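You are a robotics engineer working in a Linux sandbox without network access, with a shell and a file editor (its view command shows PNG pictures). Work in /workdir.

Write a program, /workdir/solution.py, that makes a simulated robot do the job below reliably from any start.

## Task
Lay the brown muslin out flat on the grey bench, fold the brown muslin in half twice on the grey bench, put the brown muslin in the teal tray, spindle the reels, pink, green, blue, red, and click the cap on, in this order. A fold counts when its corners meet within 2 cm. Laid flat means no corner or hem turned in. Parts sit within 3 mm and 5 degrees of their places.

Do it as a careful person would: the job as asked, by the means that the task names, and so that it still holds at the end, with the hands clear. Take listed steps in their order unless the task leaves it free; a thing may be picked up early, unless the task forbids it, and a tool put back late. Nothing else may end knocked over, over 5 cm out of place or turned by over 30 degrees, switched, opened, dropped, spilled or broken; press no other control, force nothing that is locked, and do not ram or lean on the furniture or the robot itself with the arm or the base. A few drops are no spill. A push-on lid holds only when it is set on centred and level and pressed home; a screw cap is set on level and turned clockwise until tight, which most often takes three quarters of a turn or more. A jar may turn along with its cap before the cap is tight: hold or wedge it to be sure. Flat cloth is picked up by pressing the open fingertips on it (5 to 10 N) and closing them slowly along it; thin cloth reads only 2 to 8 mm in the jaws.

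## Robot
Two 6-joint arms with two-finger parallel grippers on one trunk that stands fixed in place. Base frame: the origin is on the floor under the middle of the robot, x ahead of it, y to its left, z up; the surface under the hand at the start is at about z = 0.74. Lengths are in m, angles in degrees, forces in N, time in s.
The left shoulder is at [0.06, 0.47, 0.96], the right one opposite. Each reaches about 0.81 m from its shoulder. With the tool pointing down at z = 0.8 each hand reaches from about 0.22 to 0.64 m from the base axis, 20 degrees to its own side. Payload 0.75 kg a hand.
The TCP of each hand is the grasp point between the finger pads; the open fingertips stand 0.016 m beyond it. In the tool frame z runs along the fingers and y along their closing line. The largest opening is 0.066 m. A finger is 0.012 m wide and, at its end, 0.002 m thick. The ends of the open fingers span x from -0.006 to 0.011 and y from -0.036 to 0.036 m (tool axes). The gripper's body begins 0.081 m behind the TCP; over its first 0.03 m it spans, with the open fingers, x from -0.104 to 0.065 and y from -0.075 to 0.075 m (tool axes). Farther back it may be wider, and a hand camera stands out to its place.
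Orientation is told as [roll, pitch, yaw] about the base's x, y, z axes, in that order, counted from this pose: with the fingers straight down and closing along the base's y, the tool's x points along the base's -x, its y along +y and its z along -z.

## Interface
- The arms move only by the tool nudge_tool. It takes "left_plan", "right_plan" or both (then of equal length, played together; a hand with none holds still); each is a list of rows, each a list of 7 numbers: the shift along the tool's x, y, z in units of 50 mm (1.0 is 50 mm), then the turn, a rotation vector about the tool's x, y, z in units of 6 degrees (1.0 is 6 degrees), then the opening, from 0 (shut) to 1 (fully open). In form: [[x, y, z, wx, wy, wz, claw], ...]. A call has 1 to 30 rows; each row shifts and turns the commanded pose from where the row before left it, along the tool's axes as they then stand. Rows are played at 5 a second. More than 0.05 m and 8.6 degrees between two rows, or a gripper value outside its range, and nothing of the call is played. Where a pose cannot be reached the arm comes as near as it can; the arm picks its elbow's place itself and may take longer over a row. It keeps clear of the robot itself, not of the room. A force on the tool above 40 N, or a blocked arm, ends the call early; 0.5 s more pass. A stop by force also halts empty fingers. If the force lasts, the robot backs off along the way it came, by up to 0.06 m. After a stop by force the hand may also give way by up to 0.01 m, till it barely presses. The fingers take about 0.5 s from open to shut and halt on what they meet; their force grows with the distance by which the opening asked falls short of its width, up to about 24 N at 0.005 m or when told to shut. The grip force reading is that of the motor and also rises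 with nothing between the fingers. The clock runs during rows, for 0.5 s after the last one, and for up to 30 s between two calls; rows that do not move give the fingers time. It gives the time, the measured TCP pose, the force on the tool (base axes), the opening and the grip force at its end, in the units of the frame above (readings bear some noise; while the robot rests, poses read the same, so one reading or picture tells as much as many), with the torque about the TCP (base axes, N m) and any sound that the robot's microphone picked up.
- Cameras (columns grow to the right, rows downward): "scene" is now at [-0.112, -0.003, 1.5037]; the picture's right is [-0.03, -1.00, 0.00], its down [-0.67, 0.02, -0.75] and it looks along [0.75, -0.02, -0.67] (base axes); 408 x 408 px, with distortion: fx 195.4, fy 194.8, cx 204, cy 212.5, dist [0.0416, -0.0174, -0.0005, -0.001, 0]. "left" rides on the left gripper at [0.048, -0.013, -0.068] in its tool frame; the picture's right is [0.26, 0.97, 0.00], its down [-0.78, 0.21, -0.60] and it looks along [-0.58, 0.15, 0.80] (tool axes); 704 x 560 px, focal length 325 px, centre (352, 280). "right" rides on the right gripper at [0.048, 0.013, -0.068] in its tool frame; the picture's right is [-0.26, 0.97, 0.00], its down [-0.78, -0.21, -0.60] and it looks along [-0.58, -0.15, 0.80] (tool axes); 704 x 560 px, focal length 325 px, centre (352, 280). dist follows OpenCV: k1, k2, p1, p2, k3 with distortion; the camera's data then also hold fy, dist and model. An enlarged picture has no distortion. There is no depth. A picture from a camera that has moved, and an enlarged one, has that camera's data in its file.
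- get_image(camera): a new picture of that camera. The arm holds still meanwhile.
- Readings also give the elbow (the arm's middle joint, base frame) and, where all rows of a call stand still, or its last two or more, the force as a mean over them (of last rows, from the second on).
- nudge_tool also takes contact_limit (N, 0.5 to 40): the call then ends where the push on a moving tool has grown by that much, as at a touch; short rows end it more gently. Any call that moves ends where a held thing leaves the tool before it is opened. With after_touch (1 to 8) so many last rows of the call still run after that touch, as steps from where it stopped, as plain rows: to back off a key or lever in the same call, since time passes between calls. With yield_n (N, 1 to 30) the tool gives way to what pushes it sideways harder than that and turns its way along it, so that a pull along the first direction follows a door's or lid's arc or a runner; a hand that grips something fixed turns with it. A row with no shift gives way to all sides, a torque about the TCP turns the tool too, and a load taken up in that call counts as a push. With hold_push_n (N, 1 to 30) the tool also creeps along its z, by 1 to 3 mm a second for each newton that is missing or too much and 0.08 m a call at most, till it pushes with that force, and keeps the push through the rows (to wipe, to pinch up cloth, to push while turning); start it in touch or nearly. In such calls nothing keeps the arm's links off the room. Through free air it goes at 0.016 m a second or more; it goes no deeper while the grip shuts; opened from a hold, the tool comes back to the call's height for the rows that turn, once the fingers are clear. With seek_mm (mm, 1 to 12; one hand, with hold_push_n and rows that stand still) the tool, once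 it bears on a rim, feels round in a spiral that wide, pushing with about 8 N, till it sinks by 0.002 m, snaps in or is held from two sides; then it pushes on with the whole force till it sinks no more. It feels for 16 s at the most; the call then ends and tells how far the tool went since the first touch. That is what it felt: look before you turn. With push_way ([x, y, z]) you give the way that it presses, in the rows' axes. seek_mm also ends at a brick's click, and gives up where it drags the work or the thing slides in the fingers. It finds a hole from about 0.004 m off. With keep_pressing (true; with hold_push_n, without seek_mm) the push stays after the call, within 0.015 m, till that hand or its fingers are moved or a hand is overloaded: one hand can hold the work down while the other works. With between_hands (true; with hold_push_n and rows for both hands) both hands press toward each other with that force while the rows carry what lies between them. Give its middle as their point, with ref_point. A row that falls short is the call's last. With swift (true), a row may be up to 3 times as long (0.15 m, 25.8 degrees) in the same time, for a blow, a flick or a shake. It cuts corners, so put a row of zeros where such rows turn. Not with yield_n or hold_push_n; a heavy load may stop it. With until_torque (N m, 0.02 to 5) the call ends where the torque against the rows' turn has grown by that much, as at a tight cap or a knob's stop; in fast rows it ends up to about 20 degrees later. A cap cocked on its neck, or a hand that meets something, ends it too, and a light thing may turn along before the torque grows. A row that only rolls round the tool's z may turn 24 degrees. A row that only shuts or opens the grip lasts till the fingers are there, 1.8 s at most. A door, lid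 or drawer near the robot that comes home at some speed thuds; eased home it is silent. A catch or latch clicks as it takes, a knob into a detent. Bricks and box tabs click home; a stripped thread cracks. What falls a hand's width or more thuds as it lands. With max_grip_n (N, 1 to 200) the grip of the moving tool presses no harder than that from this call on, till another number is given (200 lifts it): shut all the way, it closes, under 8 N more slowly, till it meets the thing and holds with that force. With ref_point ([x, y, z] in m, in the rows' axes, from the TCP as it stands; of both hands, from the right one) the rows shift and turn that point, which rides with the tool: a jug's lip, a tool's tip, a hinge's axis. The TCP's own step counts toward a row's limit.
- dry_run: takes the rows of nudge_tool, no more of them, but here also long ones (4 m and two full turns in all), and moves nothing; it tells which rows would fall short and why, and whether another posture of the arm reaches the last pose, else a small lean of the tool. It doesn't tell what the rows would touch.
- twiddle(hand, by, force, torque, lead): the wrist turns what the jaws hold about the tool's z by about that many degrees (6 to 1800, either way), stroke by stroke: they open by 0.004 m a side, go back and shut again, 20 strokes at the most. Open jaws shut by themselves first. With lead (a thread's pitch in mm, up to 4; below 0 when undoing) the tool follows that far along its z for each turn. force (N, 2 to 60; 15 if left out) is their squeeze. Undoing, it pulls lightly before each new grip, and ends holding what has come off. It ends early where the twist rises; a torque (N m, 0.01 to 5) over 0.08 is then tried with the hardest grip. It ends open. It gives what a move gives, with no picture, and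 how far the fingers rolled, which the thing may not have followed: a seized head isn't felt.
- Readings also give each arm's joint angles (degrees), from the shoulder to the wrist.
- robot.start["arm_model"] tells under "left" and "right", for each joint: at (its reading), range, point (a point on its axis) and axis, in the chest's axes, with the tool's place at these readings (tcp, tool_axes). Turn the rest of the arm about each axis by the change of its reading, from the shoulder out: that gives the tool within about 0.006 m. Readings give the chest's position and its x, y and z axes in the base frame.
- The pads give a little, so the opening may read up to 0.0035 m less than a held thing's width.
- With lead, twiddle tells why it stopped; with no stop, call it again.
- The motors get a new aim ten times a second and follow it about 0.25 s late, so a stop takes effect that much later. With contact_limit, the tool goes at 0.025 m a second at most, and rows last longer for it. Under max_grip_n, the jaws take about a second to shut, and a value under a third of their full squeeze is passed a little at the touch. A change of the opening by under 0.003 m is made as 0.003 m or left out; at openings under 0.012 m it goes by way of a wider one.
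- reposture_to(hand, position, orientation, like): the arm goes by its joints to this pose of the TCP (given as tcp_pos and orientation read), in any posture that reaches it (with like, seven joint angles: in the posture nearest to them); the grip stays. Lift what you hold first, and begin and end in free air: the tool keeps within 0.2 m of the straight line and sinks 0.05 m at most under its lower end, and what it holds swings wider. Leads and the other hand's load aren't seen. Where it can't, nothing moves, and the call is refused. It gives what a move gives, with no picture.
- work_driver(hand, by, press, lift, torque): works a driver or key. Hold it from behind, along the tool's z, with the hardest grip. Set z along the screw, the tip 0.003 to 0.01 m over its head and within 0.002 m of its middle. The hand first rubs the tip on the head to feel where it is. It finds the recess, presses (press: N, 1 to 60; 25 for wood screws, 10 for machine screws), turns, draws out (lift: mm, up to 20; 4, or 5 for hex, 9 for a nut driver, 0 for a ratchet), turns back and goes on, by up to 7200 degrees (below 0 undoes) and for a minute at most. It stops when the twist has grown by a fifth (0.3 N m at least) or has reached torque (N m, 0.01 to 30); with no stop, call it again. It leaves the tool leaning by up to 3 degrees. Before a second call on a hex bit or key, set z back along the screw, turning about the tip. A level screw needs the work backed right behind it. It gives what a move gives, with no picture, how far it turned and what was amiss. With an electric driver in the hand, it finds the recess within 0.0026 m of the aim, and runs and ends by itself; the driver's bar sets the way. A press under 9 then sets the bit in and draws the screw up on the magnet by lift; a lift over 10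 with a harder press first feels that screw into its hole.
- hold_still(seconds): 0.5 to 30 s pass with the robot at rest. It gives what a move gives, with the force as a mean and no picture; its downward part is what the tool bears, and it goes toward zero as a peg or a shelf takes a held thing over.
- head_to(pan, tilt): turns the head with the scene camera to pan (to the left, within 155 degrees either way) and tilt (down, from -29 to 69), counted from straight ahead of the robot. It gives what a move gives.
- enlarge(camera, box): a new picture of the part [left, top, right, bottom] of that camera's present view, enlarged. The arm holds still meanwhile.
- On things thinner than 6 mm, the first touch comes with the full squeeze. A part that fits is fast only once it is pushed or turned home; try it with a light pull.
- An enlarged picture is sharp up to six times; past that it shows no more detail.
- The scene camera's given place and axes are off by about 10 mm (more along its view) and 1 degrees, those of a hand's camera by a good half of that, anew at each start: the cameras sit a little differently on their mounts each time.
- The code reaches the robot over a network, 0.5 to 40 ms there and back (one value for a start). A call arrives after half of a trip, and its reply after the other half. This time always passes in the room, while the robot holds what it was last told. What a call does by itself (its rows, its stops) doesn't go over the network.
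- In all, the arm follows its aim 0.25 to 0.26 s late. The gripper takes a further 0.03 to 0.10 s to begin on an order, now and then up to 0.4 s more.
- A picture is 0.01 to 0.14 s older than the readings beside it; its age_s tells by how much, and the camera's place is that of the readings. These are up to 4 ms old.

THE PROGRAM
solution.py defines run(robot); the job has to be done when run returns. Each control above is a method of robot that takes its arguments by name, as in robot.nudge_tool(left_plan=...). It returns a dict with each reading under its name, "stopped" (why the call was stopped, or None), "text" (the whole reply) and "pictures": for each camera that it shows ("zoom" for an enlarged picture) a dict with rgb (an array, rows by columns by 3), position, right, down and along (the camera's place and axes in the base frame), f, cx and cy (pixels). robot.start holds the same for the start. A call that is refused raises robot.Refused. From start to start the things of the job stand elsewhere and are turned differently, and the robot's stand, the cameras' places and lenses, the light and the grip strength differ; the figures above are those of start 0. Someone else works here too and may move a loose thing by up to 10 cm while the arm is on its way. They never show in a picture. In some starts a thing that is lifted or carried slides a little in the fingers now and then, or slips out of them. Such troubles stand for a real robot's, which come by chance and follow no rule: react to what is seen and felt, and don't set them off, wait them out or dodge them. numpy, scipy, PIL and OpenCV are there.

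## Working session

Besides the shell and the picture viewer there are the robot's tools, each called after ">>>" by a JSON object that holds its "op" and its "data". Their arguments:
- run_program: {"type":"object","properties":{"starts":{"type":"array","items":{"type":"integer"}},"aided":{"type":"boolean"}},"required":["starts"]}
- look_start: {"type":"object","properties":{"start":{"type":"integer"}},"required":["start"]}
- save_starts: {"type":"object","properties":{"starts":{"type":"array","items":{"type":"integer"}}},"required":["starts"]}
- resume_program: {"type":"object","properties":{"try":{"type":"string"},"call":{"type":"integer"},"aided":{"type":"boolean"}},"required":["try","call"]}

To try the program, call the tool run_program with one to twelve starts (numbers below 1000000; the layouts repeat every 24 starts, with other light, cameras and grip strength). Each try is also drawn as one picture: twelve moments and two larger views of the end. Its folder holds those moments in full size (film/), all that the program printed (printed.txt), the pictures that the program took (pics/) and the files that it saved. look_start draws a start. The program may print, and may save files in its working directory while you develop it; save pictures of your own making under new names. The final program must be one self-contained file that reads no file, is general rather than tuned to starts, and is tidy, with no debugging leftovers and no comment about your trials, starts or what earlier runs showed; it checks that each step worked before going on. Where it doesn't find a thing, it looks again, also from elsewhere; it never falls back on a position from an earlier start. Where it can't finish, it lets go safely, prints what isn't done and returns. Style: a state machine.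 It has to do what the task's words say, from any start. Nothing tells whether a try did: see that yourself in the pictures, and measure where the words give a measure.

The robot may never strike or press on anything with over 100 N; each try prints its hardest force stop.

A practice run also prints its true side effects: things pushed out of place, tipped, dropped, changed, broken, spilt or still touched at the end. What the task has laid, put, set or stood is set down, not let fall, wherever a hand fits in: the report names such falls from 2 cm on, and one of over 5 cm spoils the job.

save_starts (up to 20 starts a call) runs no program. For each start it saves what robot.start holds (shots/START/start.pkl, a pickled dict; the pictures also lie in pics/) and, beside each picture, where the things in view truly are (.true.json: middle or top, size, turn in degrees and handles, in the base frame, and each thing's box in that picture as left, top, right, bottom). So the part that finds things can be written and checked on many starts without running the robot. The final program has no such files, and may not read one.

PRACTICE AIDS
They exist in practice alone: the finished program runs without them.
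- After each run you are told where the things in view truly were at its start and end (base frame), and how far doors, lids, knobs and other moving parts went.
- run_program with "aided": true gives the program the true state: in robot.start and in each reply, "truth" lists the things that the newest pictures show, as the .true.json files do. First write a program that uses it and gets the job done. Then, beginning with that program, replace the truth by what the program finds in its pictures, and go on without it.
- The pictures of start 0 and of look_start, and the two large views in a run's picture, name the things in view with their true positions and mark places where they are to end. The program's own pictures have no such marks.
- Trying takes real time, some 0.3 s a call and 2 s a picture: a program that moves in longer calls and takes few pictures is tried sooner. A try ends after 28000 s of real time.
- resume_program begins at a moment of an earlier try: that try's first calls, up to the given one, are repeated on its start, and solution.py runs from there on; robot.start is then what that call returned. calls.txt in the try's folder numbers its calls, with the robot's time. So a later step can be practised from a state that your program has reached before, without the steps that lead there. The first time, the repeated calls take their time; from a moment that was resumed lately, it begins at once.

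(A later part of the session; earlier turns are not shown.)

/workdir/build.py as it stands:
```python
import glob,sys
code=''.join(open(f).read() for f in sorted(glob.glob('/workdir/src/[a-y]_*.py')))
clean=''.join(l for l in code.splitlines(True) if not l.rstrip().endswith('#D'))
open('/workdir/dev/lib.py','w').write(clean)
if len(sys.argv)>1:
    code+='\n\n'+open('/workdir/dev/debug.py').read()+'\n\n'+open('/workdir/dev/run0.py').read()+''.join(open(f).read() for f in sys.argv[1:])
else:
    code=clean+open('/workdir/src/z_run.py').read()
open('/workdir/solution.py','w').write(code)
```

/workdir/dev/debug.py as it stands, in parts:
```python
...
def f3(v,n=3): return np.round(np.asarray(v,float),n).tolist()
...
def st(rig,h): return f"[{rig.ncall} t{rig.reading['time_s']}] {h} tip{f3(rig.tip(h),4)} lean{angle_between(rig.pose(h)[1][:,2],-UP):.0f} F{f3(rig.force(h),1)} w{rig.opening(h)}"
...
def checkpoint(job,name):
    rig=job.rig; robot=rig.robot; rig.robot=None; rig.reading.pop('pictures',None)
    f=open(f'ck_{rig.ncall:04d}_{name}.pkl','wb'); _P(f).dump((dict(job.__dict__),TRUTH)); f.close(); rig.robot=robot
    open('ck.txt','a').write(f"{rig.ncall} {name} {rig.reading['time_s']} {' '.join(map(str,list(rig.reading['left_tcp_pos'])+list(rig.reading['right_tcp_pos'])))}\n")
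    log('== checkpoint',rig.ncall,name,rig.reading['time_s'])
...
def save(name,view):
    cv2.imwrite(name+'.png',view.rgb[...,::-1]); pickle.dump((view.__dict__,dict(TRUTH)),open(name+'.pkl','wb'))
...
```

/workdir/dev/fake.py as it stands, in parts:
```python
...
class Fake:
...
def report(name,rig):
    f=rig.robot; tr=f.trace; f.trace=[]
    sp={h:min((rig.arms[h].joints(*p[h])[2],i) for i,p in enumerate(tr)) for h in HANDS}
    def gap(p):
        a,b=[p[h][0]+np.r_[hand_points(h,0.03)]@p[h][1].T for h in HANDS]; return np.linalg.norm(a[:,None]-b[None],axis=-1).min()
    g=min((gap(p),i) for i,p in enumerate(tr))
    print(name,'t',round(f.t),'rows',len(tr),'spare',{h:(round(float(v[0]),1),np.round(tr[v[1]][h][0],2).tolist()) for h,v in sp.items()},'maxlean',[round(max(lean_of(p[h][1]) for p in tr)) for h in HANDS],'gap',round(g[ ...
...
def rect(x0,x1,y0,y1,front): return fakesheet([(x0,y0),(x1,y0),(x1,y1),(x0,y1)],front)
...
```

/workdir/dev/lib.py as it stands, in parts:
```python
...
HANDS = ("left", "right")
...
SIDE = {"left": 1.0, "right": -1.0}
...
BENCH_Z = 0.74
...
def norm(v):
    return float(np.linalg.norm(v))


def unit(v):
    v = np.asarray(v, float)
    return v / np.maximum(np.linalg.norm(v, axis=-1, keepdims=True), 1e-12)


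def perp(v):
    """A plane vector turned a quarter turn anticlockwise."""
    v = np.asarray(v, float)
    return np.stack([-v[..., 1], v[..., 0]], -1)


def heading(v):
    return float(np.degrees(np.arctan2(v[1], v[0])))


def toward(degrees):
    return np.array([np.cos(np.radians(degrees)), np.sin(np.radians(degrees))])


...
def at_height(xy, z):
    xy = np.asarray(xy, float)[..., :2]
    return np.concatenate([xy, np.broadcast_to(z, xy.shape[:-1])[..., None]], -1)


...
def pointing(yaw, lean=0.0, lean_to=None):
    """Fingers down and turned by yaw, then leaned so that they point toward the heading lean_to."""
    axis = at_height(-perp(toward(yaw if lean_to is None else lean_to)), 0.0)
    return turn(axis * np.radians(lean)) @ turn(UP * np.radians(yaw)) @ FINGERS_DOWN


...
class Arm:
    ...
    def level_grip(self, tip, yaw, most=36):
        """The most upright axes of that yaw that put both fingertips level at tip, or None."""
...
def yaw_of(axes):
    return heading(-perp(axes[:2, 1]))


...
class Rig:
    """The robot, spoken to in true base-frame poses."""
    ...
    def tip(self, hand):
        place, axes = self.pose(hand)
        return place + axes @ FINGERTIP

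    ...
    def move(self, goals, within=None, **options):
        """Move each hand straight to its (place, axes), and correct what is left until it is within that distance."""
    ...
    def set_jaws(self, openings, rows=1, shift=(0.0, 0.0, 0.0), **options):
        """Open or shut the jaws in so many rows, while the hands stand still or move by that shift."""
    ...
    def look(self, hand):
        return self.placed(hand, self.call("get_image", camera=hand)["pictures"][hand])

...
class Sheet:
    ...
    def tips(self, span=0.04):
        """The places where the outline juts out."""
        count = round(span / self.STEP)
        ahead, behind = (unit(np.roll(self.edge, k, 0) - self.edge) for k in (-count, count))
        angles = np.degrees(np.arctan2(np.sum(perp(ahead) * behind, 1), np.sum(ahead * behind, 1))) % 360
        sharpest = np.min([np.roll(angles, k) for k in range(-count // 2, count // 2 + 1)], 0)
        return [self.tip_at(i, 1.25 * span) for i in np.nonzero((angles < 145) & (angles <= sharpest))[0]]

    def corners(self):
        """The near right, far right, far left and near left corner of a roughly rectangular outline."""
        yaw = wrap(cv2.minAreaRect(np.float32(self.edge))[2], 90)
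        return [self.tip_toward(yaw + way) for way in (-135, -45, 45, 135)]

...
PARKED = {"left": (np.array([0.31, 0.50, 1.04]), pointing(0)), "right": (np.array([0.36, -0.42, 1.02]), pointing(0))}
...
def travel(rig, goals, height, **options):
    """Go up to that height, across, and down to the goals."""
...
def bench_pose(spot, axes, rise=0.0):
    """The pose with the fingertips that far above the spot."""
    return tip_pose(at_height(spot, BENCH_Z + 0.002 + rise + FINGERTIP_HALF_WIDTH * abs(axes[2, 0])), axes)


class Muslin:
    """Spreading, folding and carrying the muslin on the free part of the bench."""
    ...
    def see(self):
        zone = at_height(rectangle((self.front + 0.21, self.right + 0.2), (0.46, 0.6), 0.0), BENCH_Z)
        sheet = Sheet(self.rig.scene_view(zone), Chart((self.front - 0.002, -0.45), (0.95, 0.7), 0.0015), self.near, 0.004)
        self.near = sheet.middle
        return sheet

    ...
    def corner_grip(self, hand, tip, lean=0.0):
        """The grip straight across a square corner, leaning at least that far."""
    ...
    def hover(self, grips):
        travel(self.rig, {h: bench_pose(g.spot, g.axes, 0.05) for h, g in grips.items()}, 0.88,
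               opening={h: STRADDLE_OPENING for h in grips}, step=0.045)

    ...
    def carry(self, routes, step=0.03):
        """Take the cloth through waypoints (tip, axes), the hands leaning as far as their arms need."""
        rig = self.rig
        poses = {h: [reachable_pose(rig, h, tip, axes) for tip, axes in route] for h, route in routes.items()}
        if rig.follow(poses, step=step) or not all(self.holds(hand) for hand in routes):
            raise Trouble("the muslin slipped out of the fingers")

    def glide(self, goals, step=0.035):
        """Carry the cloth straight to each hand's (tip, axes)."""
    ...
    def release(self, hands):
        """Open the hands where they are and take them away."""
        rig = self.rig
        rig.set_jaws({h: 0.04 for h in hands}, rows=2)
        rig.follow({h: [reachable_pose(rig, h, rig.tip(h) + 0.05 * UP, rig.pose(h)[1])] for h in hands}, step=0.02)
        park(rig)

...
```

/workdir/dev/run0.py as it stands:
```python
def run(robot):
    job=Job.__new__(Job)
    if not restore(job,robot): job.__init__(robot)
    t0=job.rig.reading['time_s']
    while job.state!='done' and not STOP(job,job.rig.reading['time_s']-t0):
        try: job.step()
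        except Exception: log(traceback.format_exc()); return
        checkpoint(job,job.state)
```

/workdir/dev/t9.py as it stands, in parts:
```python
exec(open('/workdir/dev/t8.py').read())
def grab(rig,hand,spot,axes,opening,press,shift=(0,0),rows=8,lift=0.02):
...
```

```bash
cd /workdir; cat runs/041_start14/log.txt; ls runs/041_start14/*.png; ./m 3 500 runs/041_start14/s1[3-9]*.png runs/041_start14/g*.png
```

```text
restore /workdir/runs/015_start14/ck_0136_end.pkl 0.0002
experiment 0
s137 share 0.98 (0.297,-0.091 a84 c1.9 b4.4) (0.646,-0.088 a95 c0.7 b1.0) (0.633,0.266 a91 c0.6 b1.9) (0.294,0.252 a86 c2.5 b3.9)
     true [[0.302, -0.092, 0.741], [0.651, -0.092, 0.741], [0.637, 0.265, 0.741], [0.292, 0.254, 0.752]] open 0.96 top 0.752
 grab [0.464, 0.246] 0.042 6 
      [145 t234.2] left tip[0.4681, 0.2451, 0.7441] lean1 F[-3.6, 2.0, 10.1] w0.0331 
      [146 t237.1] left tip[0.4679, 0.2448, 0.7441] lean1 F[-2.2, 1.6, 5.2] w0.0018 
      [147 t238.2] left tip[0.4653, 0.2462, 0.7473] lean0 F[2.8, -1.0, -2.5] w0.0018
 grab [0.471, -0.076] 0.042 6 
      [153 t243.8] right tip[0.4725, -0.0741, 0.7427] lean0 F[-0.8, -0.8, 8.4] w0.0423 
      [154 t248.1] right tip[0.4728, -0.0745, 0.7428] lean0 F[0.0, 1.3, 7.1] w0.0019 
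      [155 t249.2] right tip[0.4699, -0.077, 0.7438] lean1 F[4.9, 3.9, -2.4] w0.0018
s163 share 0.53 (0.340,-0.066 a87 c1.7 b3.6) (0.519,-0.060 a90 c0.7 b2.9) (0.501,0.293 a94 c5.2 b0.7) (0.317,0.277 a110 c2.8 b0.3)
     true [[0.341, -0.065, 0.741], [0.369, -0.05, 0.741], [0.348, 0.296, 0.742], [0.316, 0.286, 0.744]] open 0.51 top 0.763
== checkpoint 163 folded 266.0
s164 share 0.53 (0.339,-0.066 a86 c1.5 b3.2) (0.519,-0.060 a90 c0.6 b2.9) (0.501,0.293 a95 c5.2 b0.7) (0.317,0.278 a109 c2.9 b0.5)
     true [[0.341, -0.065, 0.741], [0.369, -0.05, 0.741], [0.348, 0.296, 0.742], [0.316, 0.286, 0.744]] open 0.51 top 0.763
Traceback (most recent call last):
  File "<string>", line 9, in run
  File "solution.py", line 1633, in <lambda>
    EXPERIMENTS=[lambda job:(half(job),drape(job))]
                                       ~~~~~^^^^^
  File "solution.py", line 1618, in drape
    m.hover(grips)
    ~~~~~~~^^^^^^^
  File "solution.py", line 1165, in hover
    travel(self.rig, {h: bench_pose(g.spot, g.axes, 0.05) for h, g in grips.items()}, 0.88,
    ~~~~~~^^^^^^^^^^^^^^^^^^^^^^^^^^^^^^^^^^^^^^^^^^^^^^^^^^^^^^^^^^^^^^^^^^^^^^^^^^^^^^^^^
  File "solution.py", line 1020, in travel
    routes[hand] = [reachable_pose(rig, hand, at_height(p + a @ FINGERTIP, max(height, (p + a @ FINGERTIP)[2])), a)
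                    ~~~~~~~~~~~~~~^^^^^^^^^^^^^^^^^^^^^^^^^^^^^^^^^^^^^^^^^^^^^^^^^^^^^^^^^^^^^^^^^^^^^^^^^^^^^^^^^
  File "solution.py", line 1010, in reachable_pose
    raise Trouble(f"the {hand} hand cannot reach {np.round(tip, 2)}")
<run_path>.Trouble: the right hand cannot reach [ 0.35 -0.05  0.88]

== checkpoint 164 spread 266.0
runs/041_start14/film.png
runs/041_start14/g147.png
runs/041_start14/g155.png
runs/041_start14/s137.png
runs/041_start14/s163.png
runs/041_start14/s164.png
```

View /workdir/view/a.png

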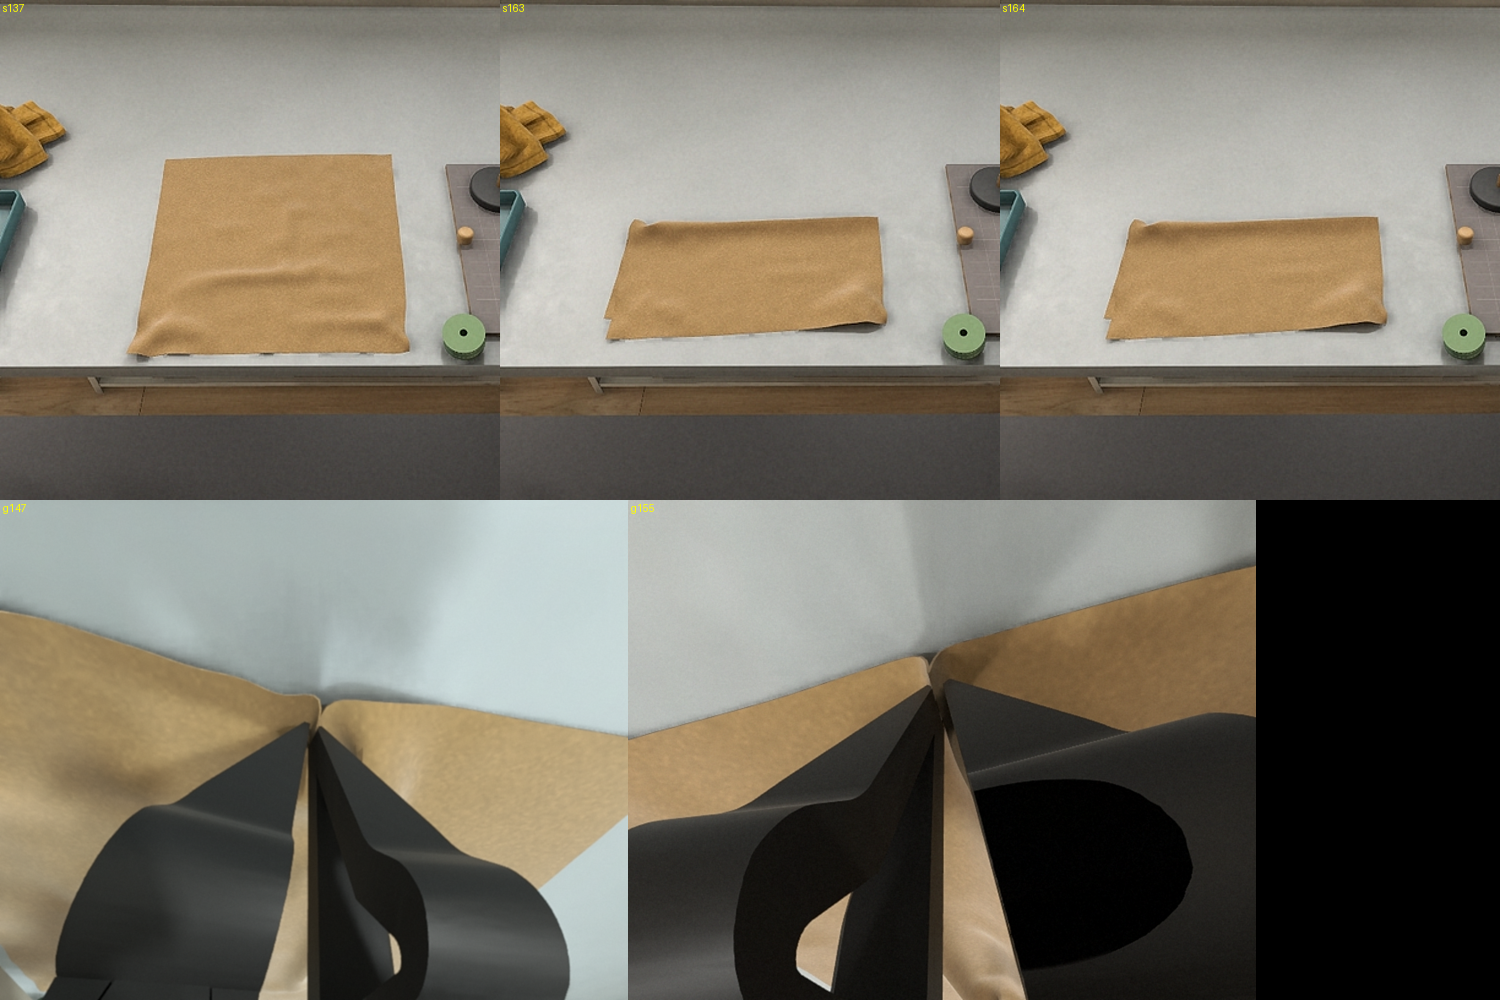

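```bash
cd /workdir; cat > dev/t12.py <<'EOF'
exec(open('/workdir/dev/t9.py').read())
def looks(job):
    rig=job.rig; job.muslin.see(); [save(f'o{rig.ncall:03d}{h}', rig.look(h)) for h in HANDS]
def drape(job,tips,start,way,leans,bite=0.019,low=0.016,name='fold'):
    m,rig=job.muslin,job.rig
    grips={h:m.corner_grip(h,t,leans[h](t.corner)) for h,t in tips.items()}
    grips={h:g._replace(spot=tips[h].corner+bite*tips[h].inward) for h,g in grips.items()}
    m.hover(grips)
    for h,g in grips.items(): grab(rig,h,g.spot,g.axes,0.064,5,rows=8,lift=0.012)
    a=grips['left'].spot-grips['right'].spot; span=norm(a)-0.006; across=perp(way)*np.sign(perp(way)@a); tw=heading(across)-heading(a)
    def pose(h,xy,up): return at_height(xy,BENCH_Z+up),pointing(yaw_of(grips[h].axes)+tw,leans[h](xy))
    at=lambda h,d,up:pose(h,start+SIDE[h]*span/2*across+d*way,up)
    m.carry({h:[at(h,0.03,0.1),at(h,0.07,0.25),at(h,0.06,0.37),at(h,-0.02,0.375)] for h in HANDS},step=0.03)
    log(st(rig,'left'),st(rig,'right')); looks(job)
    m.carry({h:[at(h,0.0,0.335),at(h,0.05,0.295),at(h,0.12,0.235),at(h,0.19,0.18)] for h in HANDS},step=0.02)
    looks(job)
    T=tcorners(rig); T=T[np.argsort(T[:,2])[:2]]; log('lower',f3(T),st(rig,'left'),st(rig,'right'))
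    k=bite*0.8
    if name=='fold':
        T=T[np.argsort(T[:,1])][:,:2]; across=unit(T[1]-T[0]); way=-perp(across); c=T.mean(0)+k*way
    else: c=T.mean(0)[:2]+k*way+(k+span/2)*across
    goal={h:c+SIDE[h]*span/2*across for h in HANDS}; here={h:rig.tip(h)[:2] for h in HANDS}
    route=lambda pts:{h:[pose(h,here[h]+t*(goal[h]-here[h]),up) for t,up in pts] for h in HANDS}
    m.carry(route(((0.2,0.145),(0.45,0.1),(0.7,0.06))),step=0.018); looks(job)
    m.carry(route(((0.9,0.028),(1,low))),step=0.015)
    log(f3(goal['left']),f3(goal['right']),st(rig,'left'),st(rig,'right')); looks(job)
    m.release(HANDS); m.see(); checkpoint(job,name)
def one(job):
    m=job.muslin; nr,fr,fl,nl=m.see().corners()
    drape(job,{'left':nl,'right':nr},np.array([m.front+0.035,m.right+0.23]),toward(0),{h:lambda p:0 for h in HANDS})
def two(job):
    m=job.muslin; nr,fr,fl,nl=m.see().corners()
    drape(job,{'left':fr,'right':nr},np.array([m.front+0.12,m.right+0.08]),toward(90),{'left':lambda p:0,'right':lambda p:np.interp(p[1]-m.right,(0.05,0.2),(28,46))},name='twice')
EXPERIMENTS=[lambda job:(one(job),two(job))]
EOF
cat > /tmp/fk.py <<'EOF'
import sys; sys.path.insert(0,'/workdir/dev')
from fake import *
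src=open('/workdir/dev/t12.py').read().split('\n',1)[1]
log=lambda *a:None; st=lambda *a:''; f3=lambda *a:''; save=checkpoint=lambda *a:None
def grab(rig,hand,spot,axes,*a,**k): rig.move({hand:bench_pose(spot,axes)}); rig.set_jaws({hand:0.0})
exec(src)
class J: pass
for front,right in ((0.28,-0.1),(0.23,-0.05)):
    job=J(); rig=job.rig=Rig(Fake(14)); rig.move(PARKED); rig.robot.trace=[]; rig.look=lambda h:None; rig.ncall=0
    m=job.muslin=Muslin(rig,front,right,[]); x,y=m.place
    m.see=lambda:rect(x,x+0.352,y-0.02,y+0.332,front)
    tcorners=lambda rig:np.array([[front+0.03,right+0.055,0.74],[front+0.03,right+0.405,0.74]])
    try: one(job)
    except Trouble as e: print(e); rig.move(PARKED)
    report('first',rig)
    m.see=lambda:rect(front+0.03,front+0.205,right+0.055,right+0.405,front)
    tcorners=lambda rig:np.array([[front+0.033,right+0.07,0.74]]*2)
    try: two(job)
    except Trouble as e: print(e)
    report('second',rig)
EOF
export OMP_NUM_THREADS=1; python build.py dev/t12.py; python /tmp/fk.py; rm -f dev/exp/*
```

```text
first t 27 rows 89 spare {'left': (7.8, [0.32, 0.42, 1.0]), 'right': (0.2, [0.47, -0.03, 0.9])} maxlean [0, 17] gap 0.062 60
second t 25 rows 96 spare {'left': (0.8, [0.47, -0.01, 0.82]), 'right': (3.7, [0.32, -0.02, 0.77])} maxlean [45, 46] gap 0.002 46
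first t 28 rows 91 spare {'left': (1.8, [0.25, 0.34, 1.13]), 'right': (0.3, [0.32, 0.02, 1.13])} maxlean [0, 20] gap 0.06 61
second t 25 rows 94 spare {'left': (2.5, [0.42, 0.03, 0.93]), 'right': (2.0, [0.27, 0.21, 0.93])} maxlean [30, 49] gap 0.003 41
```

>>> {"op": "resume_program", "data": {"try": "014_start14", "call": 136, "aided": true}}

```text
start 14: the program ran to its end; ended at 309 s after 71 calls; force stops 0; side effects: ck tray was pushed out of place; picture: runs/042_start14/film.png
truly, at the start (base frame, m): brown muslin middle [0.536, 0.073, 0.763], its own corners [[0.502, 0.062, 0.741], [0.557, -0.037, 0.756], [0.5, 0.121, 0.789], [0.489, 0.205, 0.746]], 18% lying open; grey bench top [0.68, 0.035, 0.74], turned -90.0 degrees; tray top [0.434, 0.324, 0.745], turned -90.0 degrees; pink lace reel middle [0.422, -0.282, 0.76], turned -176.0 degrees; green lace reel middle [0.311, -0.159, 0.756], turned -144.0 degrees; blue lace reel middle [0.392, -0.385, 0.756], turned -86.0 degrees; red lace reel middle [0.314, -0.298, 0.758], turned -81.0 degrees; wooden end cap middle [0.47, -0.183, 0.757], turned -60.0 degrees; small project board middle [0.47, -0.27, 0.744], turned -90.0 degrees; reel spindle middle [0.56, -0.245, 0.805], turned -90.0 degrees; teal tray middle [0.434, 0.324, 0.755], turned -90.0 degrees
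truly, at the end (base frame, m): brown muslin middle [0.43, 0.109, 0.756], its own corners [[0.403, 0.115, 0.746], [0.385, 0.096, 0.743], [0.276, 0.061, 0.741], [0.413, 0.015, 0.744]], 25% lying open; grey bench top [0.68, 0.035, 0.74], turned -90.0 degrees; tray top [0.418, 0.573, 0.745], turned -89.0 degrees; pink lace reel middle [0.422, -0.282, 0.76], turned -176.0 degrees; green lace reel middle [0.311, -0.159, 0.756], turned -144.0 degrees; blue lace reel middle [0.392, -0.385, 0.756], turned -86.0 degrees; red lace reel middle [0.314, -0.298, 0.758], turned -81.0 degrees; wooden end cap middle [0.47, -0.183, 0.757], turned -60.0 degrees; teal tray middle [0.418, 0.573, 0.755], turned -89.0 degrees; small project board middle [0.47, -0.27, 0.744], turned -90.0 degrees; reel spindle middle [0.56, -0.245, 0.805], turned -90.0 degrees; yellow t-shirt middle [0.643, 0.549, 0.772], its own corners (two of the hem, then the upper outer ends) [[0.564, 0.545, 0.741], [0.636, 0.553, 0.741], [0.692, 0.451, 0.741], [0.588, 0.626, 0.741]], the middle of its top edge [0.727, 0.527, 0.745], 20% lying open
```

```bash
cd /workdir; cat runs/042_start14/log.txt; ./m 5 380 runs/042_start14/s[12][0-9]*.png
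```

```text
restore /workdir/runs/015_start14/ck_0136_end.pkl 0.0002
experiment 0
s137 share 0.98 (0.297,-0.090 a84 c2.0 b4.3) (0.646,-0.088 a95 c0.6 b0.8) (0.633,0.266 a91 c0.6 b2.0) (0.294,0.252 a85 c2.5 b3.9)
     true [[0.302, -0.092, 0.741], [0.651, -0.092, 0.741], [0.637, 0.265, 0.741], [0.292, 0.254, 0.752]] open 0.96 top 0.752
 grab [0.307, 0.239] 0.064 5 
      [142 t229.9] left tip[0.3055, 0.2395, 0.7428] lean0 F[2.5, -2.0, 5.4] w0.0639 
      [143 t232.4] left tip[0.3048, 0.2404, 0.7427] lean0 F[0.8, 0.1, 5.0] w0.0011 
      [144 t233.5] left tip[0.3027, 0.2414, 0.7498] lean1 F[1.0, -0.1, -2.9] w0.0011
 grab [0.311, -0.077] 0.064 5 
      [148 t236.9] right tip[0.3097, -0.0764, 0.7427] lean0 F[0.5, -0.7, 6.6] w0.0635 
      [149 t241.4] right tip[0.3049, -0.0757, 0.7429] lean1 F[-3.7, -2.9, 8.5] w0.0016 
      [150 t242.6] right tip[0.3039, -0.079, 0.743] lean1 F[0.9, 2.1, -2.5] w0.0016
[152 t246.7] left tip[0.297, 0.2854, 1.1179] lean0 F[2.3, -3.0, 2.0] w0.0011 [152 t246.7] right tip[0.2982, -0.0249, 1.1137] lean9 F[0.3, 0.6, -1.5] w0.0016
s153 share 1.7 (0.316,-0.030 a124 c3.9 b5.2) (0.776,-0.034 a75 c8.0 b0.7) (0.774,0.570 a63 c6.0 b1.0) (0.320,0.325 a148 c0.6 b0.6)
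     true [[0.289, -0.032, 1.109], [0.298, -0.035, 0.8], [0.288, 0.305, 0.799], [0.29, 0.296, 1.124]] open 0.18 top 1.135
s157 share 1.14 (0.343,-0.010 a129 c0.9 b1.0) (0.748,-0.025 a127 c5.0 b1.8) (0.682,0.360 a350 c2.6 b6.9) (0.329,0.290 a92 c0.9 b2.2)
     true [[0.5, -0.028, 0.931], [0.387, -0.001, 0.741], [0.328, 0.291, 0.742], [0.492, 0.295, 0.927]] open 0.54 top 0.951
lower [[0.387, -0.001, 0.741], [0.328, 0.291, 0.742]] [159 t250.6] left tip[0.4989, 0.2856, 0.9209] lean1 F[-5.0, 2.1, 0.1] w0.0011 [159 t250.6] right tip[0.5077, -0.0216, 0.9363] lean19 F[-0.6, -0.4, 2.0] w0.0018
s161 share 0.53 (0.347,-0.015 a125 c0.9 b0.6) (0.529,-0.044 a42 c3.5 b11.3) (0.520,0.299 a84 c2.4 b1.0) (0.328,0.291 a90 c0.7 b2.6)
     true [[0.428, -0.017, 0.797], [0.388, -0.001, 0.741], [0.328, 0.291, 0.742], [0.389, 0.306, 0.8]] open 0.51 top 0.81
[0.342, 0.299] [0.403, -0.004] [164 t255.5] left tip[0.3458, 0.2984, 0.7592] lean1 F[2.2, -1.4, -0.8] w0.0011 [164 t255.5] right tip[0.4033, -0.0055, 0.751] lean0 F[1.5, 2.4, -0.2] w0.0018
s165 share 0.41 (0.348,-0.016 a122 c0.7 b1.8) (0.530,-0.040 a8 c2.5 b35.6) (0.519,0.270 a133 c4.6 b0.4) (0.319,0.292 a89 c1.6 b3.2)
     true [[0.397, -0.013, 0.749], [0.388, -0.0, 0.741], [0.319, 0.291, 0.743], [0.339, 0.307, 0.765]] open 0.48 top 0.787
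s171 share 0.5 (0.347,-0.012 a127 c0.9 b0.5) (0.509,-0.044 a105 c0.6 b2.0) (0.494,0.310 a88 c0.7 b2.5) (0.319,0.291 a92 c1.8 b2.1)
     true [[0.392, -0.018, 0.744], [0.388, -0.0, 0.741], [0.319, 0.291, 0.743], [0.332, 0.285, 0.745]] open 0.48 top 0.785
== checkpoint 171 fold 261.5
s172 share 0.5 (0.347,-0.013 a127 c0.7 b1.0) (0.509,-0.044 a105 c0.6 b1.8) (0.494,0.310 a88 c0.7 b2.3) (0.319,0.291 a92 c1.9 b2.0)
     true [[0.392, -0.018, 0.744], [0.388, -0.0, 0.741], [0.319, 0.291, 0.743], [0.332, 0.285, 0.745]] open 0.48 top 0.785
 grab [0.496, -0.03] 0.064 5 
      [177 t269.9] left tip[0.4942, -0.0294, 0.7443] lean24 F[-1.1, 1.5, 9.1] w0.064 
      [178 t278.2] left tip[0.4893, -0.0317, 0.7447] lean23 F[-3.6, 2.8, 6.2] w0.0021 
      [179 t279.6] left tip[0.4899, -0.0301, 0.7449] lean23 F[2.2, -2.4, -0.6] w0.0021
 grab [0.363, -0.002] 0.064 5 
      [184 t284.1] right tip[0.3642, -0.0024, 0.7456] lean32 F[-0.1, -3.1, 8.3] w0.0635 
      [185 t288.4] right tip[0.359, 0.0012, 0.7459] lean32 F[-1.2, -0.9, 4.0] w0.0016 
      [186 t289.6] right tip[0.3623, -0.0029, 0.7471] lean31 F[1.6, 1.6, -2.1] w0.0016
[188 t293.7] left tip[0.4649, -0.036, 1.1296] lean46 F[1.2, -3.8, 1.5] w0.0021 [188 t293.7] right tip[0.336, -0.0405, 1.1201] lean30 F[3.4, 4.9, 1.9] w0.0016
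s189 share 0.36 (0.372,-0.086 a9 c0.7 b19.4) (0.950,-0.068 a64 c0.5 b3.8) (0.950,0.002 a93 c0.7 b0.7) (0.373,-0.086 a9 c0.7 b19.1)
     true [[0.358, -0.019, 1.1], [0.361, -0.026, 1.079], [0.295, -0.078, 0.836], [0.427, -0.046, 0.778]] open 0.09 top 1.154
s193 share 0.19 (0.275,0.058 a91 c2.2 b4.3) (0.469,0.055 a96 c3.1 b5.8) (0.422,0.201 a98 c7.0 b2.6) (0.301,0.152 a133 c0.6 b3.0)
     true [[0.394, 0.18, 0.861], [0.352, 0.184, 0.884], [0.275, 0.059, 0.74], [0.414, 0.017, 0.749]] open 0.25 top 0.942
lower [[0.275, 0.059, 0.74], [0.414, 0.017, 0.748]] [195 t297.6] left tip[0.4659, 0.1707, 0.9091] lean1 F[5.2, -3.7, 0.2] w0.0021 [195 t297.6] right tip[0.3362, 0.1675, 0.9273] lean46 F[-0.8, -6.3, -0.8] w0.0016
s197 share 0.2 (0.277,0.066 a89 c1.4 b2.5) (0.572,0.110 a40 c4.0 b0.7) (0.534,0.183 a164 c3.6 b0.4) (0.329,0.202 a107 c1.1 b1.8)
     true [[0.418, 0.145, 0.768], [0.382, 0.115, 0.758], [0.278, 0.065, 0.741], [0.414, 0.017, 0.747]] open 0.25 top 0.844
[0.49, 0.053] [0.36, 0.053] [200 t302.4] left tip[0.4935, 0.053, 0.7573] lean3 F[-1.4, 1.2, -0.2] w0.0021 [200 t302.4] right tip[0.3605, 0.0546, 0.7612] lean41 F[1.1, 2.0, -1.1] w0.0016
s201 share 0.23 (0.266,0.039 a42 c5.8 b25.8) (0.545,0.088 a83 c2.3 b11.5) (0.523,0.191 a107 c2.1 b6.1) (0.324,0.185 a108 c0.6 b2.0)
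     true [[0.405, 0.114, 0.748], [0.385, 0.096, 0.743], [0.277, 0.062, 0.741], [0.414, 0.016, 0.745]] open 0.24 top 0.799
s207 share 0.29 (0.276,0.062 a88 c1.3 b3.4) (0.523,0.048 a98 c3.7 b6.5) (0.523,0.193 a113 c2.2 b6.4) (0.326,0.190 a106 c0.9 b3.8)
     true [[0.404, 0.116, 0.746], [0.386, 0.097, 0.743], [0.277, 0.062, 0.741], [0.414, 0.016, 0.744]] open 0.25 top 0.794
== checkpoint 207 twice 309.0
== checkpoint 207 spread 309.0
```

View /workdir/view/a.png

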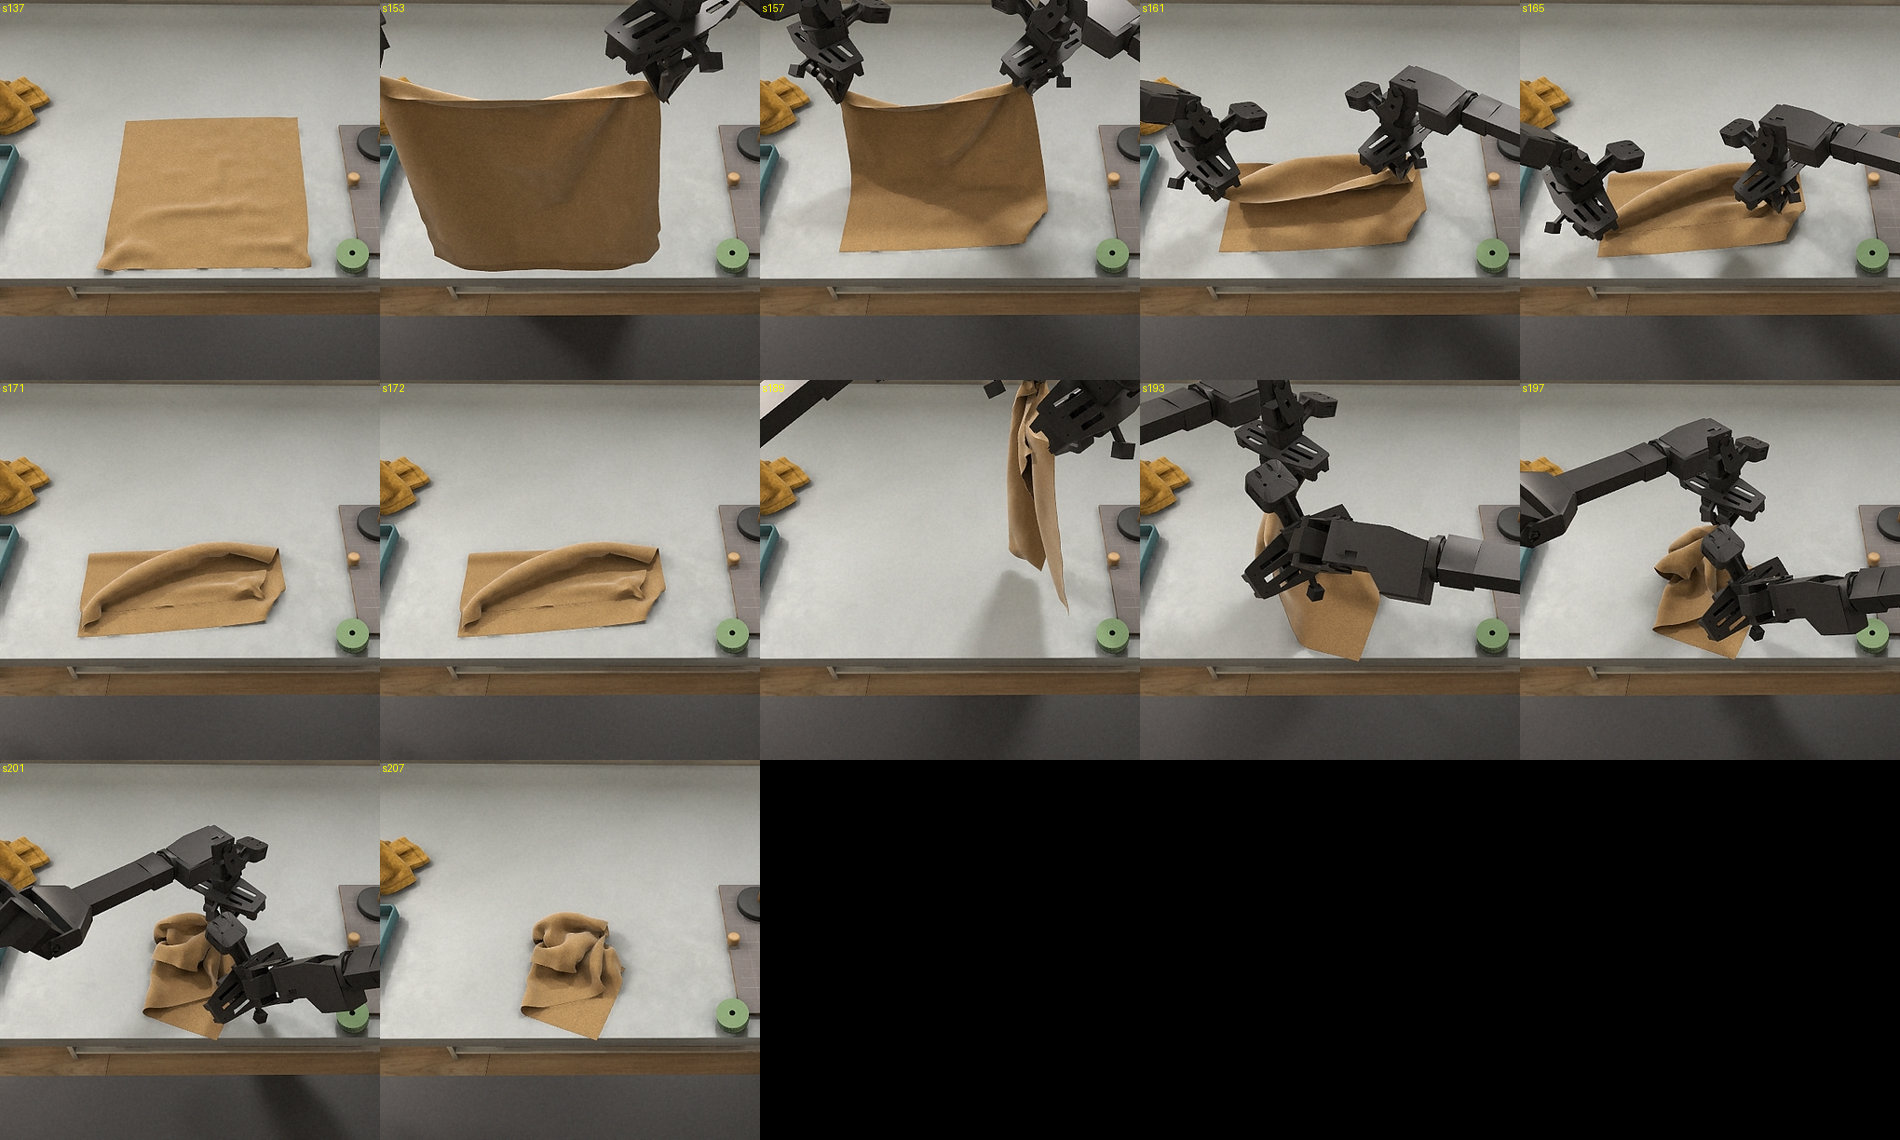

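```bash
cd /workdir; cat > dev/t13.py <<'EOF'
exec(open('/workdir/dev/t12.py').read())
RAMP=((0.2,0.19),(0.17,0.162),(0.11,0.11),(0.05,0.055),(0.02,0.025),(0,0.016))
def a1(job):
    m=job.muslin; nr,fr,fl,nl=m.see().corners()
    drape(job,{'left':fr,'right':nr},np.array([m.front+0.125,m.right+0.08]),toward(90),{'left':lambda p:0,'right':lambda p:np.interp(p[1]-m.right,(0.05,0.2),(28,46))},name='twice',bite=0.022)
def a3(job,rise=0.05):
    m,rig=job.muslin,job.rig; nr,fr,fl,nl=[t.corner for t in m.see().corners()]
    p={'left':(fr+fl)/2,'right':(nr+nl)/2}; across=unit(p['left']-p['right']); yaw=heading(across)
    spots={h:p[h]-SIDE[h]*0.015*across for h in HANDS}; axes={'left':rig.arms['left'].level_grip(at_height(spots['left'],BENCH_Z),yaw,45),'right':pointing(yaw,35)}
    travel(rig,{'right':bench_pose(spots['right'],axes['right'],0.04)},0.88,opening={'right':0.05},step=0.045)
    grab(rig,'right',spots['right'],axes['right'],0.05,5,rows=10,lift=0.012)
    for up in (0.025,rise):
        m.carry({'right':[(at_height(spots['right'],BENCH_Z+up),axes['right'])]},step=0.012); m.see()
    travel(rig,{'left':bench_pose(spots['left'],axes['left'],0.06)},0.88,opening={'left':0.064},step=0.045); save(f'g{rig.ncall:03d}',rig.look('left'))
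    grab(rig,'left',spots['left'],axes['left'],0.064,2,rows=10,lift=0.012)
    span=norm(spots['left']-spots['right'])-0.003; mid=(spots['left']+spots['right'])/2
    m.glide({h:(at_height(mid+SIDE[h]*span/2*across,BENCH_Z+0.2),axes[h]) for h in HANDS},step=0.02); m.see()
    end,way=np.array([m.front+0.13,m.right+0.02]),toward(-90)
    routes={h:[(at_height(end+SIDE[h]*span/2*across-back*way,BENCH_Z+up),axes[h]) for back,up in RAMP] for h in HANDS}
    m.glide({h:r[0] for h,r in routes.items()},step=0.025); m.carry({h:r[1:] for h,r in routes.items()},step=0.015)
    m.release(HANDS); m.see()
EXPERIMENTS=[a1,a3]
EOF
python build.py dev/t13.py; rm -f dev/exp/*
```

```text
(no output)
```

>>> {"op": "resume_program", "data": {"try": "030_start14", "call": 177, "aided": true}}

```text
start 14: the program ran to its end; ended at 333 s after 42 calls; force stops 0; side effects: ck tray was pushed out of place; picture: runs/043_start14/film.png
truly, at the start (base frame, m): brown muslin middle [0.536, 0.073, 0.763], its own corners [[0.502, 0.062, 0.741], [0.557, -0.037, 0.756], [0.5, 0.121, 0.789], [0.489, 0.205, 0.746]], 18% lying open; grey bench top [0.68, 0.035, 0.74], turned -90.0 degrees; tray top [0.434, 0.324, 0.745], turned -90.0 degrees; pink lace reel middle [0.422, -0.282, 0.76], turned -176.0 degrees; green lace reel middle [0.311, -0.159, 0.756], turned -144.0 degrees; blue lace reel middle [0.392, -0.385, 0.756], turned -86.0 degrees; red lace reel middle [0.314, -0.298, 0.758], turned -81.0 degrees; wooden end cap middle [0.47, -0.183, 0.757], turned -60.0 degrees; small project board middle [0.47, -0.27, 0.744], turned -90.0 degrees; reel spindle middle [0.56, -0.245, 0.805], turned -90.0 degrees; teal tray middle [0.434, 0.324, 0.755], turned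 -90.0 degrees
truly, at the end (base frame, m): brown muslin middle [0.441, 0.104, 0.75], its own corners [[0.597, 0.046, 0.757], [0.595, 0.043, 0.756], [0.427, 0.018, 0.743], [0.407, 0.005, 0.75]], 30% lying open; grey bench top [0.68, 0.035, 0.74], turned -90.0 degrees; tray top [0.418, 0.573, 0.745], turned -89.0 degrees; pink lace reel middle [0.422, -0.282, 0.76], turned -176.0 degrees; green lace reel middle [0.311, -0.159, 0.756], turned -144.0 degrees; blue lace reel middle [0.392, -0.385, 0.756], turned -86.0 degrees; red lace reel middle [0.314, -0.298, 0.758], turned -81.0 degrees; wooden end cap middle [0.47, -0.183, 0.757], turned -60.0 degrees; teal tray middle [0.418, 0.573, 0.755], turned -89.0 degrees; small project board middle [0.47, -0.27, 0.744], turned -90.0 degrees; reel spindle middle [0.56, -0.245, 0.805], turned -90.0 degrees; yellow t-shirt middle [0.643, 0.549, 0.772], its own corners (two of the hem, then the upper outer ends) [[0.564, 0.545, 0.741], [0.636, 0.553, 0.741], [0.692, 0.451, 0.741], [0.588, 0.626, 0.741]], the middle of its top edge [0.727, 0.527, 0.745], 20% lying open
```

>>> {"op": "resume_program", "data": {"try": "030_start14", "call": 177, "aided": true}}

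```text
start 14: the program ran to its end; ended at 347 s after 36 calls; force stops 0; side effects: ck tray was pushed out of place; picture: runs/044_start14/film.png
truly, at the start (base frame, m): brown muslin middle [0.536, 0.073, 0.763], its own corners [[0.502, 0.062, 0.741], [0.557, -0.037, 0.756], [0.5, 0.121, 0.789], [0.489, 0.205, 0.746]], 18% lying open; grey bench top [0.68, 0.035, 0.74], turned -90.0 degrees; tray top [0.434, 0.324, 0.745], turned -90.0 degrees; pink lace reel middle [0.422, -0.282, 0.76], turned -176.0 degrees; green lace reel middle [0.311, -0.159, 0.756], turned -144.0 degrees; blue lace reel middle [0.392, -0.385, 0.756], turned -86.0 degrees; red lace reel middle [0.314, -0.298, 0.758], turned -81.0 degrees; wooden end cap middle [0.47, -0.183, 0.757], turned -60.0 degrees; small project board middle [0.47, -0.27, 0.744], turned -90.0 degrees; reel spindle middle [0.56, -0.245, 0.805], turned -90.0 degrees; teal tray middle [0.434, 0.324, 0.755], turned -90.0 degrees
truly, at the end (base frame, m): brown muslin middle [0.389, 0.014, 0.75], its own corners [[0.434, 0.102, 0.747], [0.506, 0.057, 0.741], [0.515, 0.074, 0.741], [0.319, 0.148, 0.741]], 33% lying open; grey bench top [0.68, 0.035, 0.74], turned -90.0 degrees; tray top [0.418, 0.573, 0.745], turned -89.0 degrees; pink lace reel middle [0.422, -0.282, 0.76], turned -176.0 degrees; green lace reel middle [0.311, -0.159, 0.756], turned -144.0 degrees; blue lace reel middle [0.392, -0.385, 0.756], turned -86.0 degrees; red lace reel middle [0.314, -0.298, 0.758], turned -81.0 degrees; wooden end cap middle [0.47, -0.183, 0.757], turned -60.0 degrees; teal tray middle [0.418, 0.573, 0.755], turned -89.0 degrees; small project board middle [0.47, -0.27, 0.744], turned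 -90.0 degrees; reel spindle middle [0.56, -0.245, 0.805], turned -90.0 degrees; yellow t-shirt middle [0.643, 0.549, 0.772], its own corners (two of the hem, then the upper outer ends) [[0.564, 0.545, 0.741], [0.636, 0.553, 0.741], [0.692, 0.451, 0.741], [0.588, 0.626, 0.741]], the middle of its top edge [0.727, 0.527, 0.745], 20% lying open
```

```bash
cd /workdir; cat runs/04[34]_start14/log.txt | grep -v '^      \['; ./m 5 380 runs/04[34]_start14/s[12][0-9]*.png runs/044_start14/g*.png
```

```text
restore /workdir/runs/030_start14/ck_0177_folded.pkl 0.0003
experiment 0
s178 share 0.49 (0.321,-0.091 a85 c1.0 b4.9) (0.496,-0.092 a91 c1.1 b0.7) (0.493,0.267 a87 c0.6 b5.7) (0.323,0.259 a89 c0.9 b5.2)
     true [[0.492, -0.089, 0.745], [0.495, -0.094, 0.748], [0.495, 0.263, 0.741], [0.488, 0.266, 0.741]] open 0.5 top 0.753
 grab [0.48, -0.076] 0.064 5 
 grab [0.337, -0.076] 0.064 5 
[200 t316.9] left tip[0.4715, -0.0356, 1.134] lean46 F[-2.2, 1.4, -0.1] w0.0022 [200 t316.9] right tip[0.3376, -0.0369, 1.1139] lean29 F[2.0, 3.6, 1.3] w0.0021
s201 share 0.25 (0.161,-0.067 a4 c3.4 b206.5) (1.003,-0.056 a20 c6.7 b60.6) (0.969,-0.004 a50 c7.3 b19.2) (0.312,-0.058 a12 c3.2 b54.9)
     true [[0.478, -0.038, 1.144], [0.48, -0.043, 1.143], [0.491, -0.072, 0.813], [0.479, -0.075, 0.809]] open 0.09 top 1.145
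s205 share 0.2 (0.280,0.071 a111 c0.4 b0.4) (0.459,0.075 a106 c4.1 b5.2) (0.432,0.217 a68 c6.9 b1.8) (0.292,0.173 a131 c2.3 b2.3)
     true [[0.484, 0.16, 0.908], [0.485, 0.156, 0.904], [0.434, 0.034, 0.743], [0.418, 0.016, 0.752]] open 0.24 top 0.944
lower [[0.434, 0.034, 0.743], [0.418, 0.016, 0.752]] [207 t321.0] left tip[0.4745, 0.1673, 0.9069] lean1 F[5.6, -4.4, -0.2] w0.0022 [207 t321.0] right tip[0.3384, 0.1671, 0.9306] lean46 F[-2.0, -6.4, -1.1] w0.0021
s209 share 0.25 (0.274,0.092 a105 c3.1 b5.3) (0.422,-0.050 a12 c8.2 b63.2) (0.586,0.129 a74 c5.0 b1.9) (0.342,0.204 a129 c2.6 b6.1)
     true [[0.56, 0.072, 0.815], [0.561, 0.068, 0.811], [0.429, 0.025, 0.744], [0.41, 0.009, 0.75]] open 0.27 top 0.828
[0.581, 0.043] [0.444, 0.043] [212 t326.2] left tip[0.5823, 0.0431, 0.7565] lean24 F[2.9, -2.0, 0.0] w0.0022 [212 t326.2] right tip[0.4434, 0.0437, 0.7552] lean39 F[-0.7, -0.8, 1.4] w0.0021
s213 share 0.26 (0.412,0.005 a71 c6.4 b4.4) (0.571,0.066 a102 c3.8 b1.2) (0.533,0.174 a103 c2.2 b6.9) (0.277,0.107 a95 c0.7 b3.0)
     true [[0.59, 0.036, 0.763], [0.592, 0.032, 0.76], [0.428, 0.019, 0.743], [0.408, 0.006, 0.749]] open 0.28 top 0.792
s219 share 0.3 (0.278,0.108 a97 c1.1 b1.9) (0.619,0.048 a35 c1.7 b11.1) (0.535,0.178 a97 c1.8 b5.0) (0.322,0.175 a137 c2.8 b4.1)
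     true [[0.598, 0.047, 0.757], [0.596, 0.044, 0.756], [0.428, 0.019, 0.743], [0.408, 0.006, 0.75]] open 0.3 top 0.787
== checkpoint 219 twice 333.0
== checkpoint 219 spread 333.0
restore /workdir/runs/030_start14/ck_0177_folded.pkl 0.0003
experiment 1
s178 share 0.49 (0.321,-0.091 a86 c1.0 b4.6) (0.496,-0.092 a91 c1.1 b0.6) (0.493,0.267 a87 c0.6 b5.7) (0.322,0.259 a88 c1.1 b5.4)
     true [[0.492, -0.089, 0.745], [0.495, -0.094, 0.748], [0.495, 0.263, 0.741], [0.488, 0.266, 0.741]] open 0.5 top 0.753
 grab [0.337, 0.084] 0.05 5 
s191 share 0.16 (0.367,-0.075 a91 c2.1 b1.4) (0.479,-0.087 a89 c0.8 b0.7) (0.496,0.078 a88 c1.3 b2.0) (0.394,0.088 a108 c3.0 b3.4)
     true [[0.475, -0.084, 0.745], [0.478, -0.089, 0.748], [0.477, 0.263, 0.742], [0.473, 0.268, 0.741]] open 0.48 top 0.766
s193 share 0.13 (0.392,-0.076 a96 c4.2 b0.8) (0.477,-0.086 a90 c0.8 b0.9) (0.499,0.079 a100 c4.5 b1.2) (0.420,0.093 a101 c2.6 b5.9)
     true [[0.474, -0.083, 0.745], [0.477, -0.087, 0.748], [0.471, 0.26, 0.742], [0.467, 0.265, 0.741]] open 0.47 top 0.794
 grab [0.479, 0.087] 0.064 2 
s207 share 0.09 (0.329,0.052 a83 c7.8 b2.2) (0.486,0.101 a59 c6.9 b14.2) (0.487,0.119 a54 c6.8 b16.9) (0.267,0.125 a51 c4.7 b19.5)
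     true [[0.447, 0.06, 0.741], [0.484, 0.074, 0.772], [0.485, 0.1, 0.771], [0.342, 0.139, 0.741]] open 0.11 top 0.949
s213 share 0.32 (0.340,-0.067 a132 c3.5 b0.6) (0.506,-0.105 a82 c2.8 b1.9) (0.514,0.076 a90 c0.7 b3.4) (0.322,0.146 a90 c0.6 b1.7)
     true [[0.435, 0.103, 0.747], [0.507, 0.058, 0.741], [0.516, 0.075, 0.741], [0.32, 0.149, 0.741]] open 0.33 top 0.774
== checkpoint 213 spread 347.4
```

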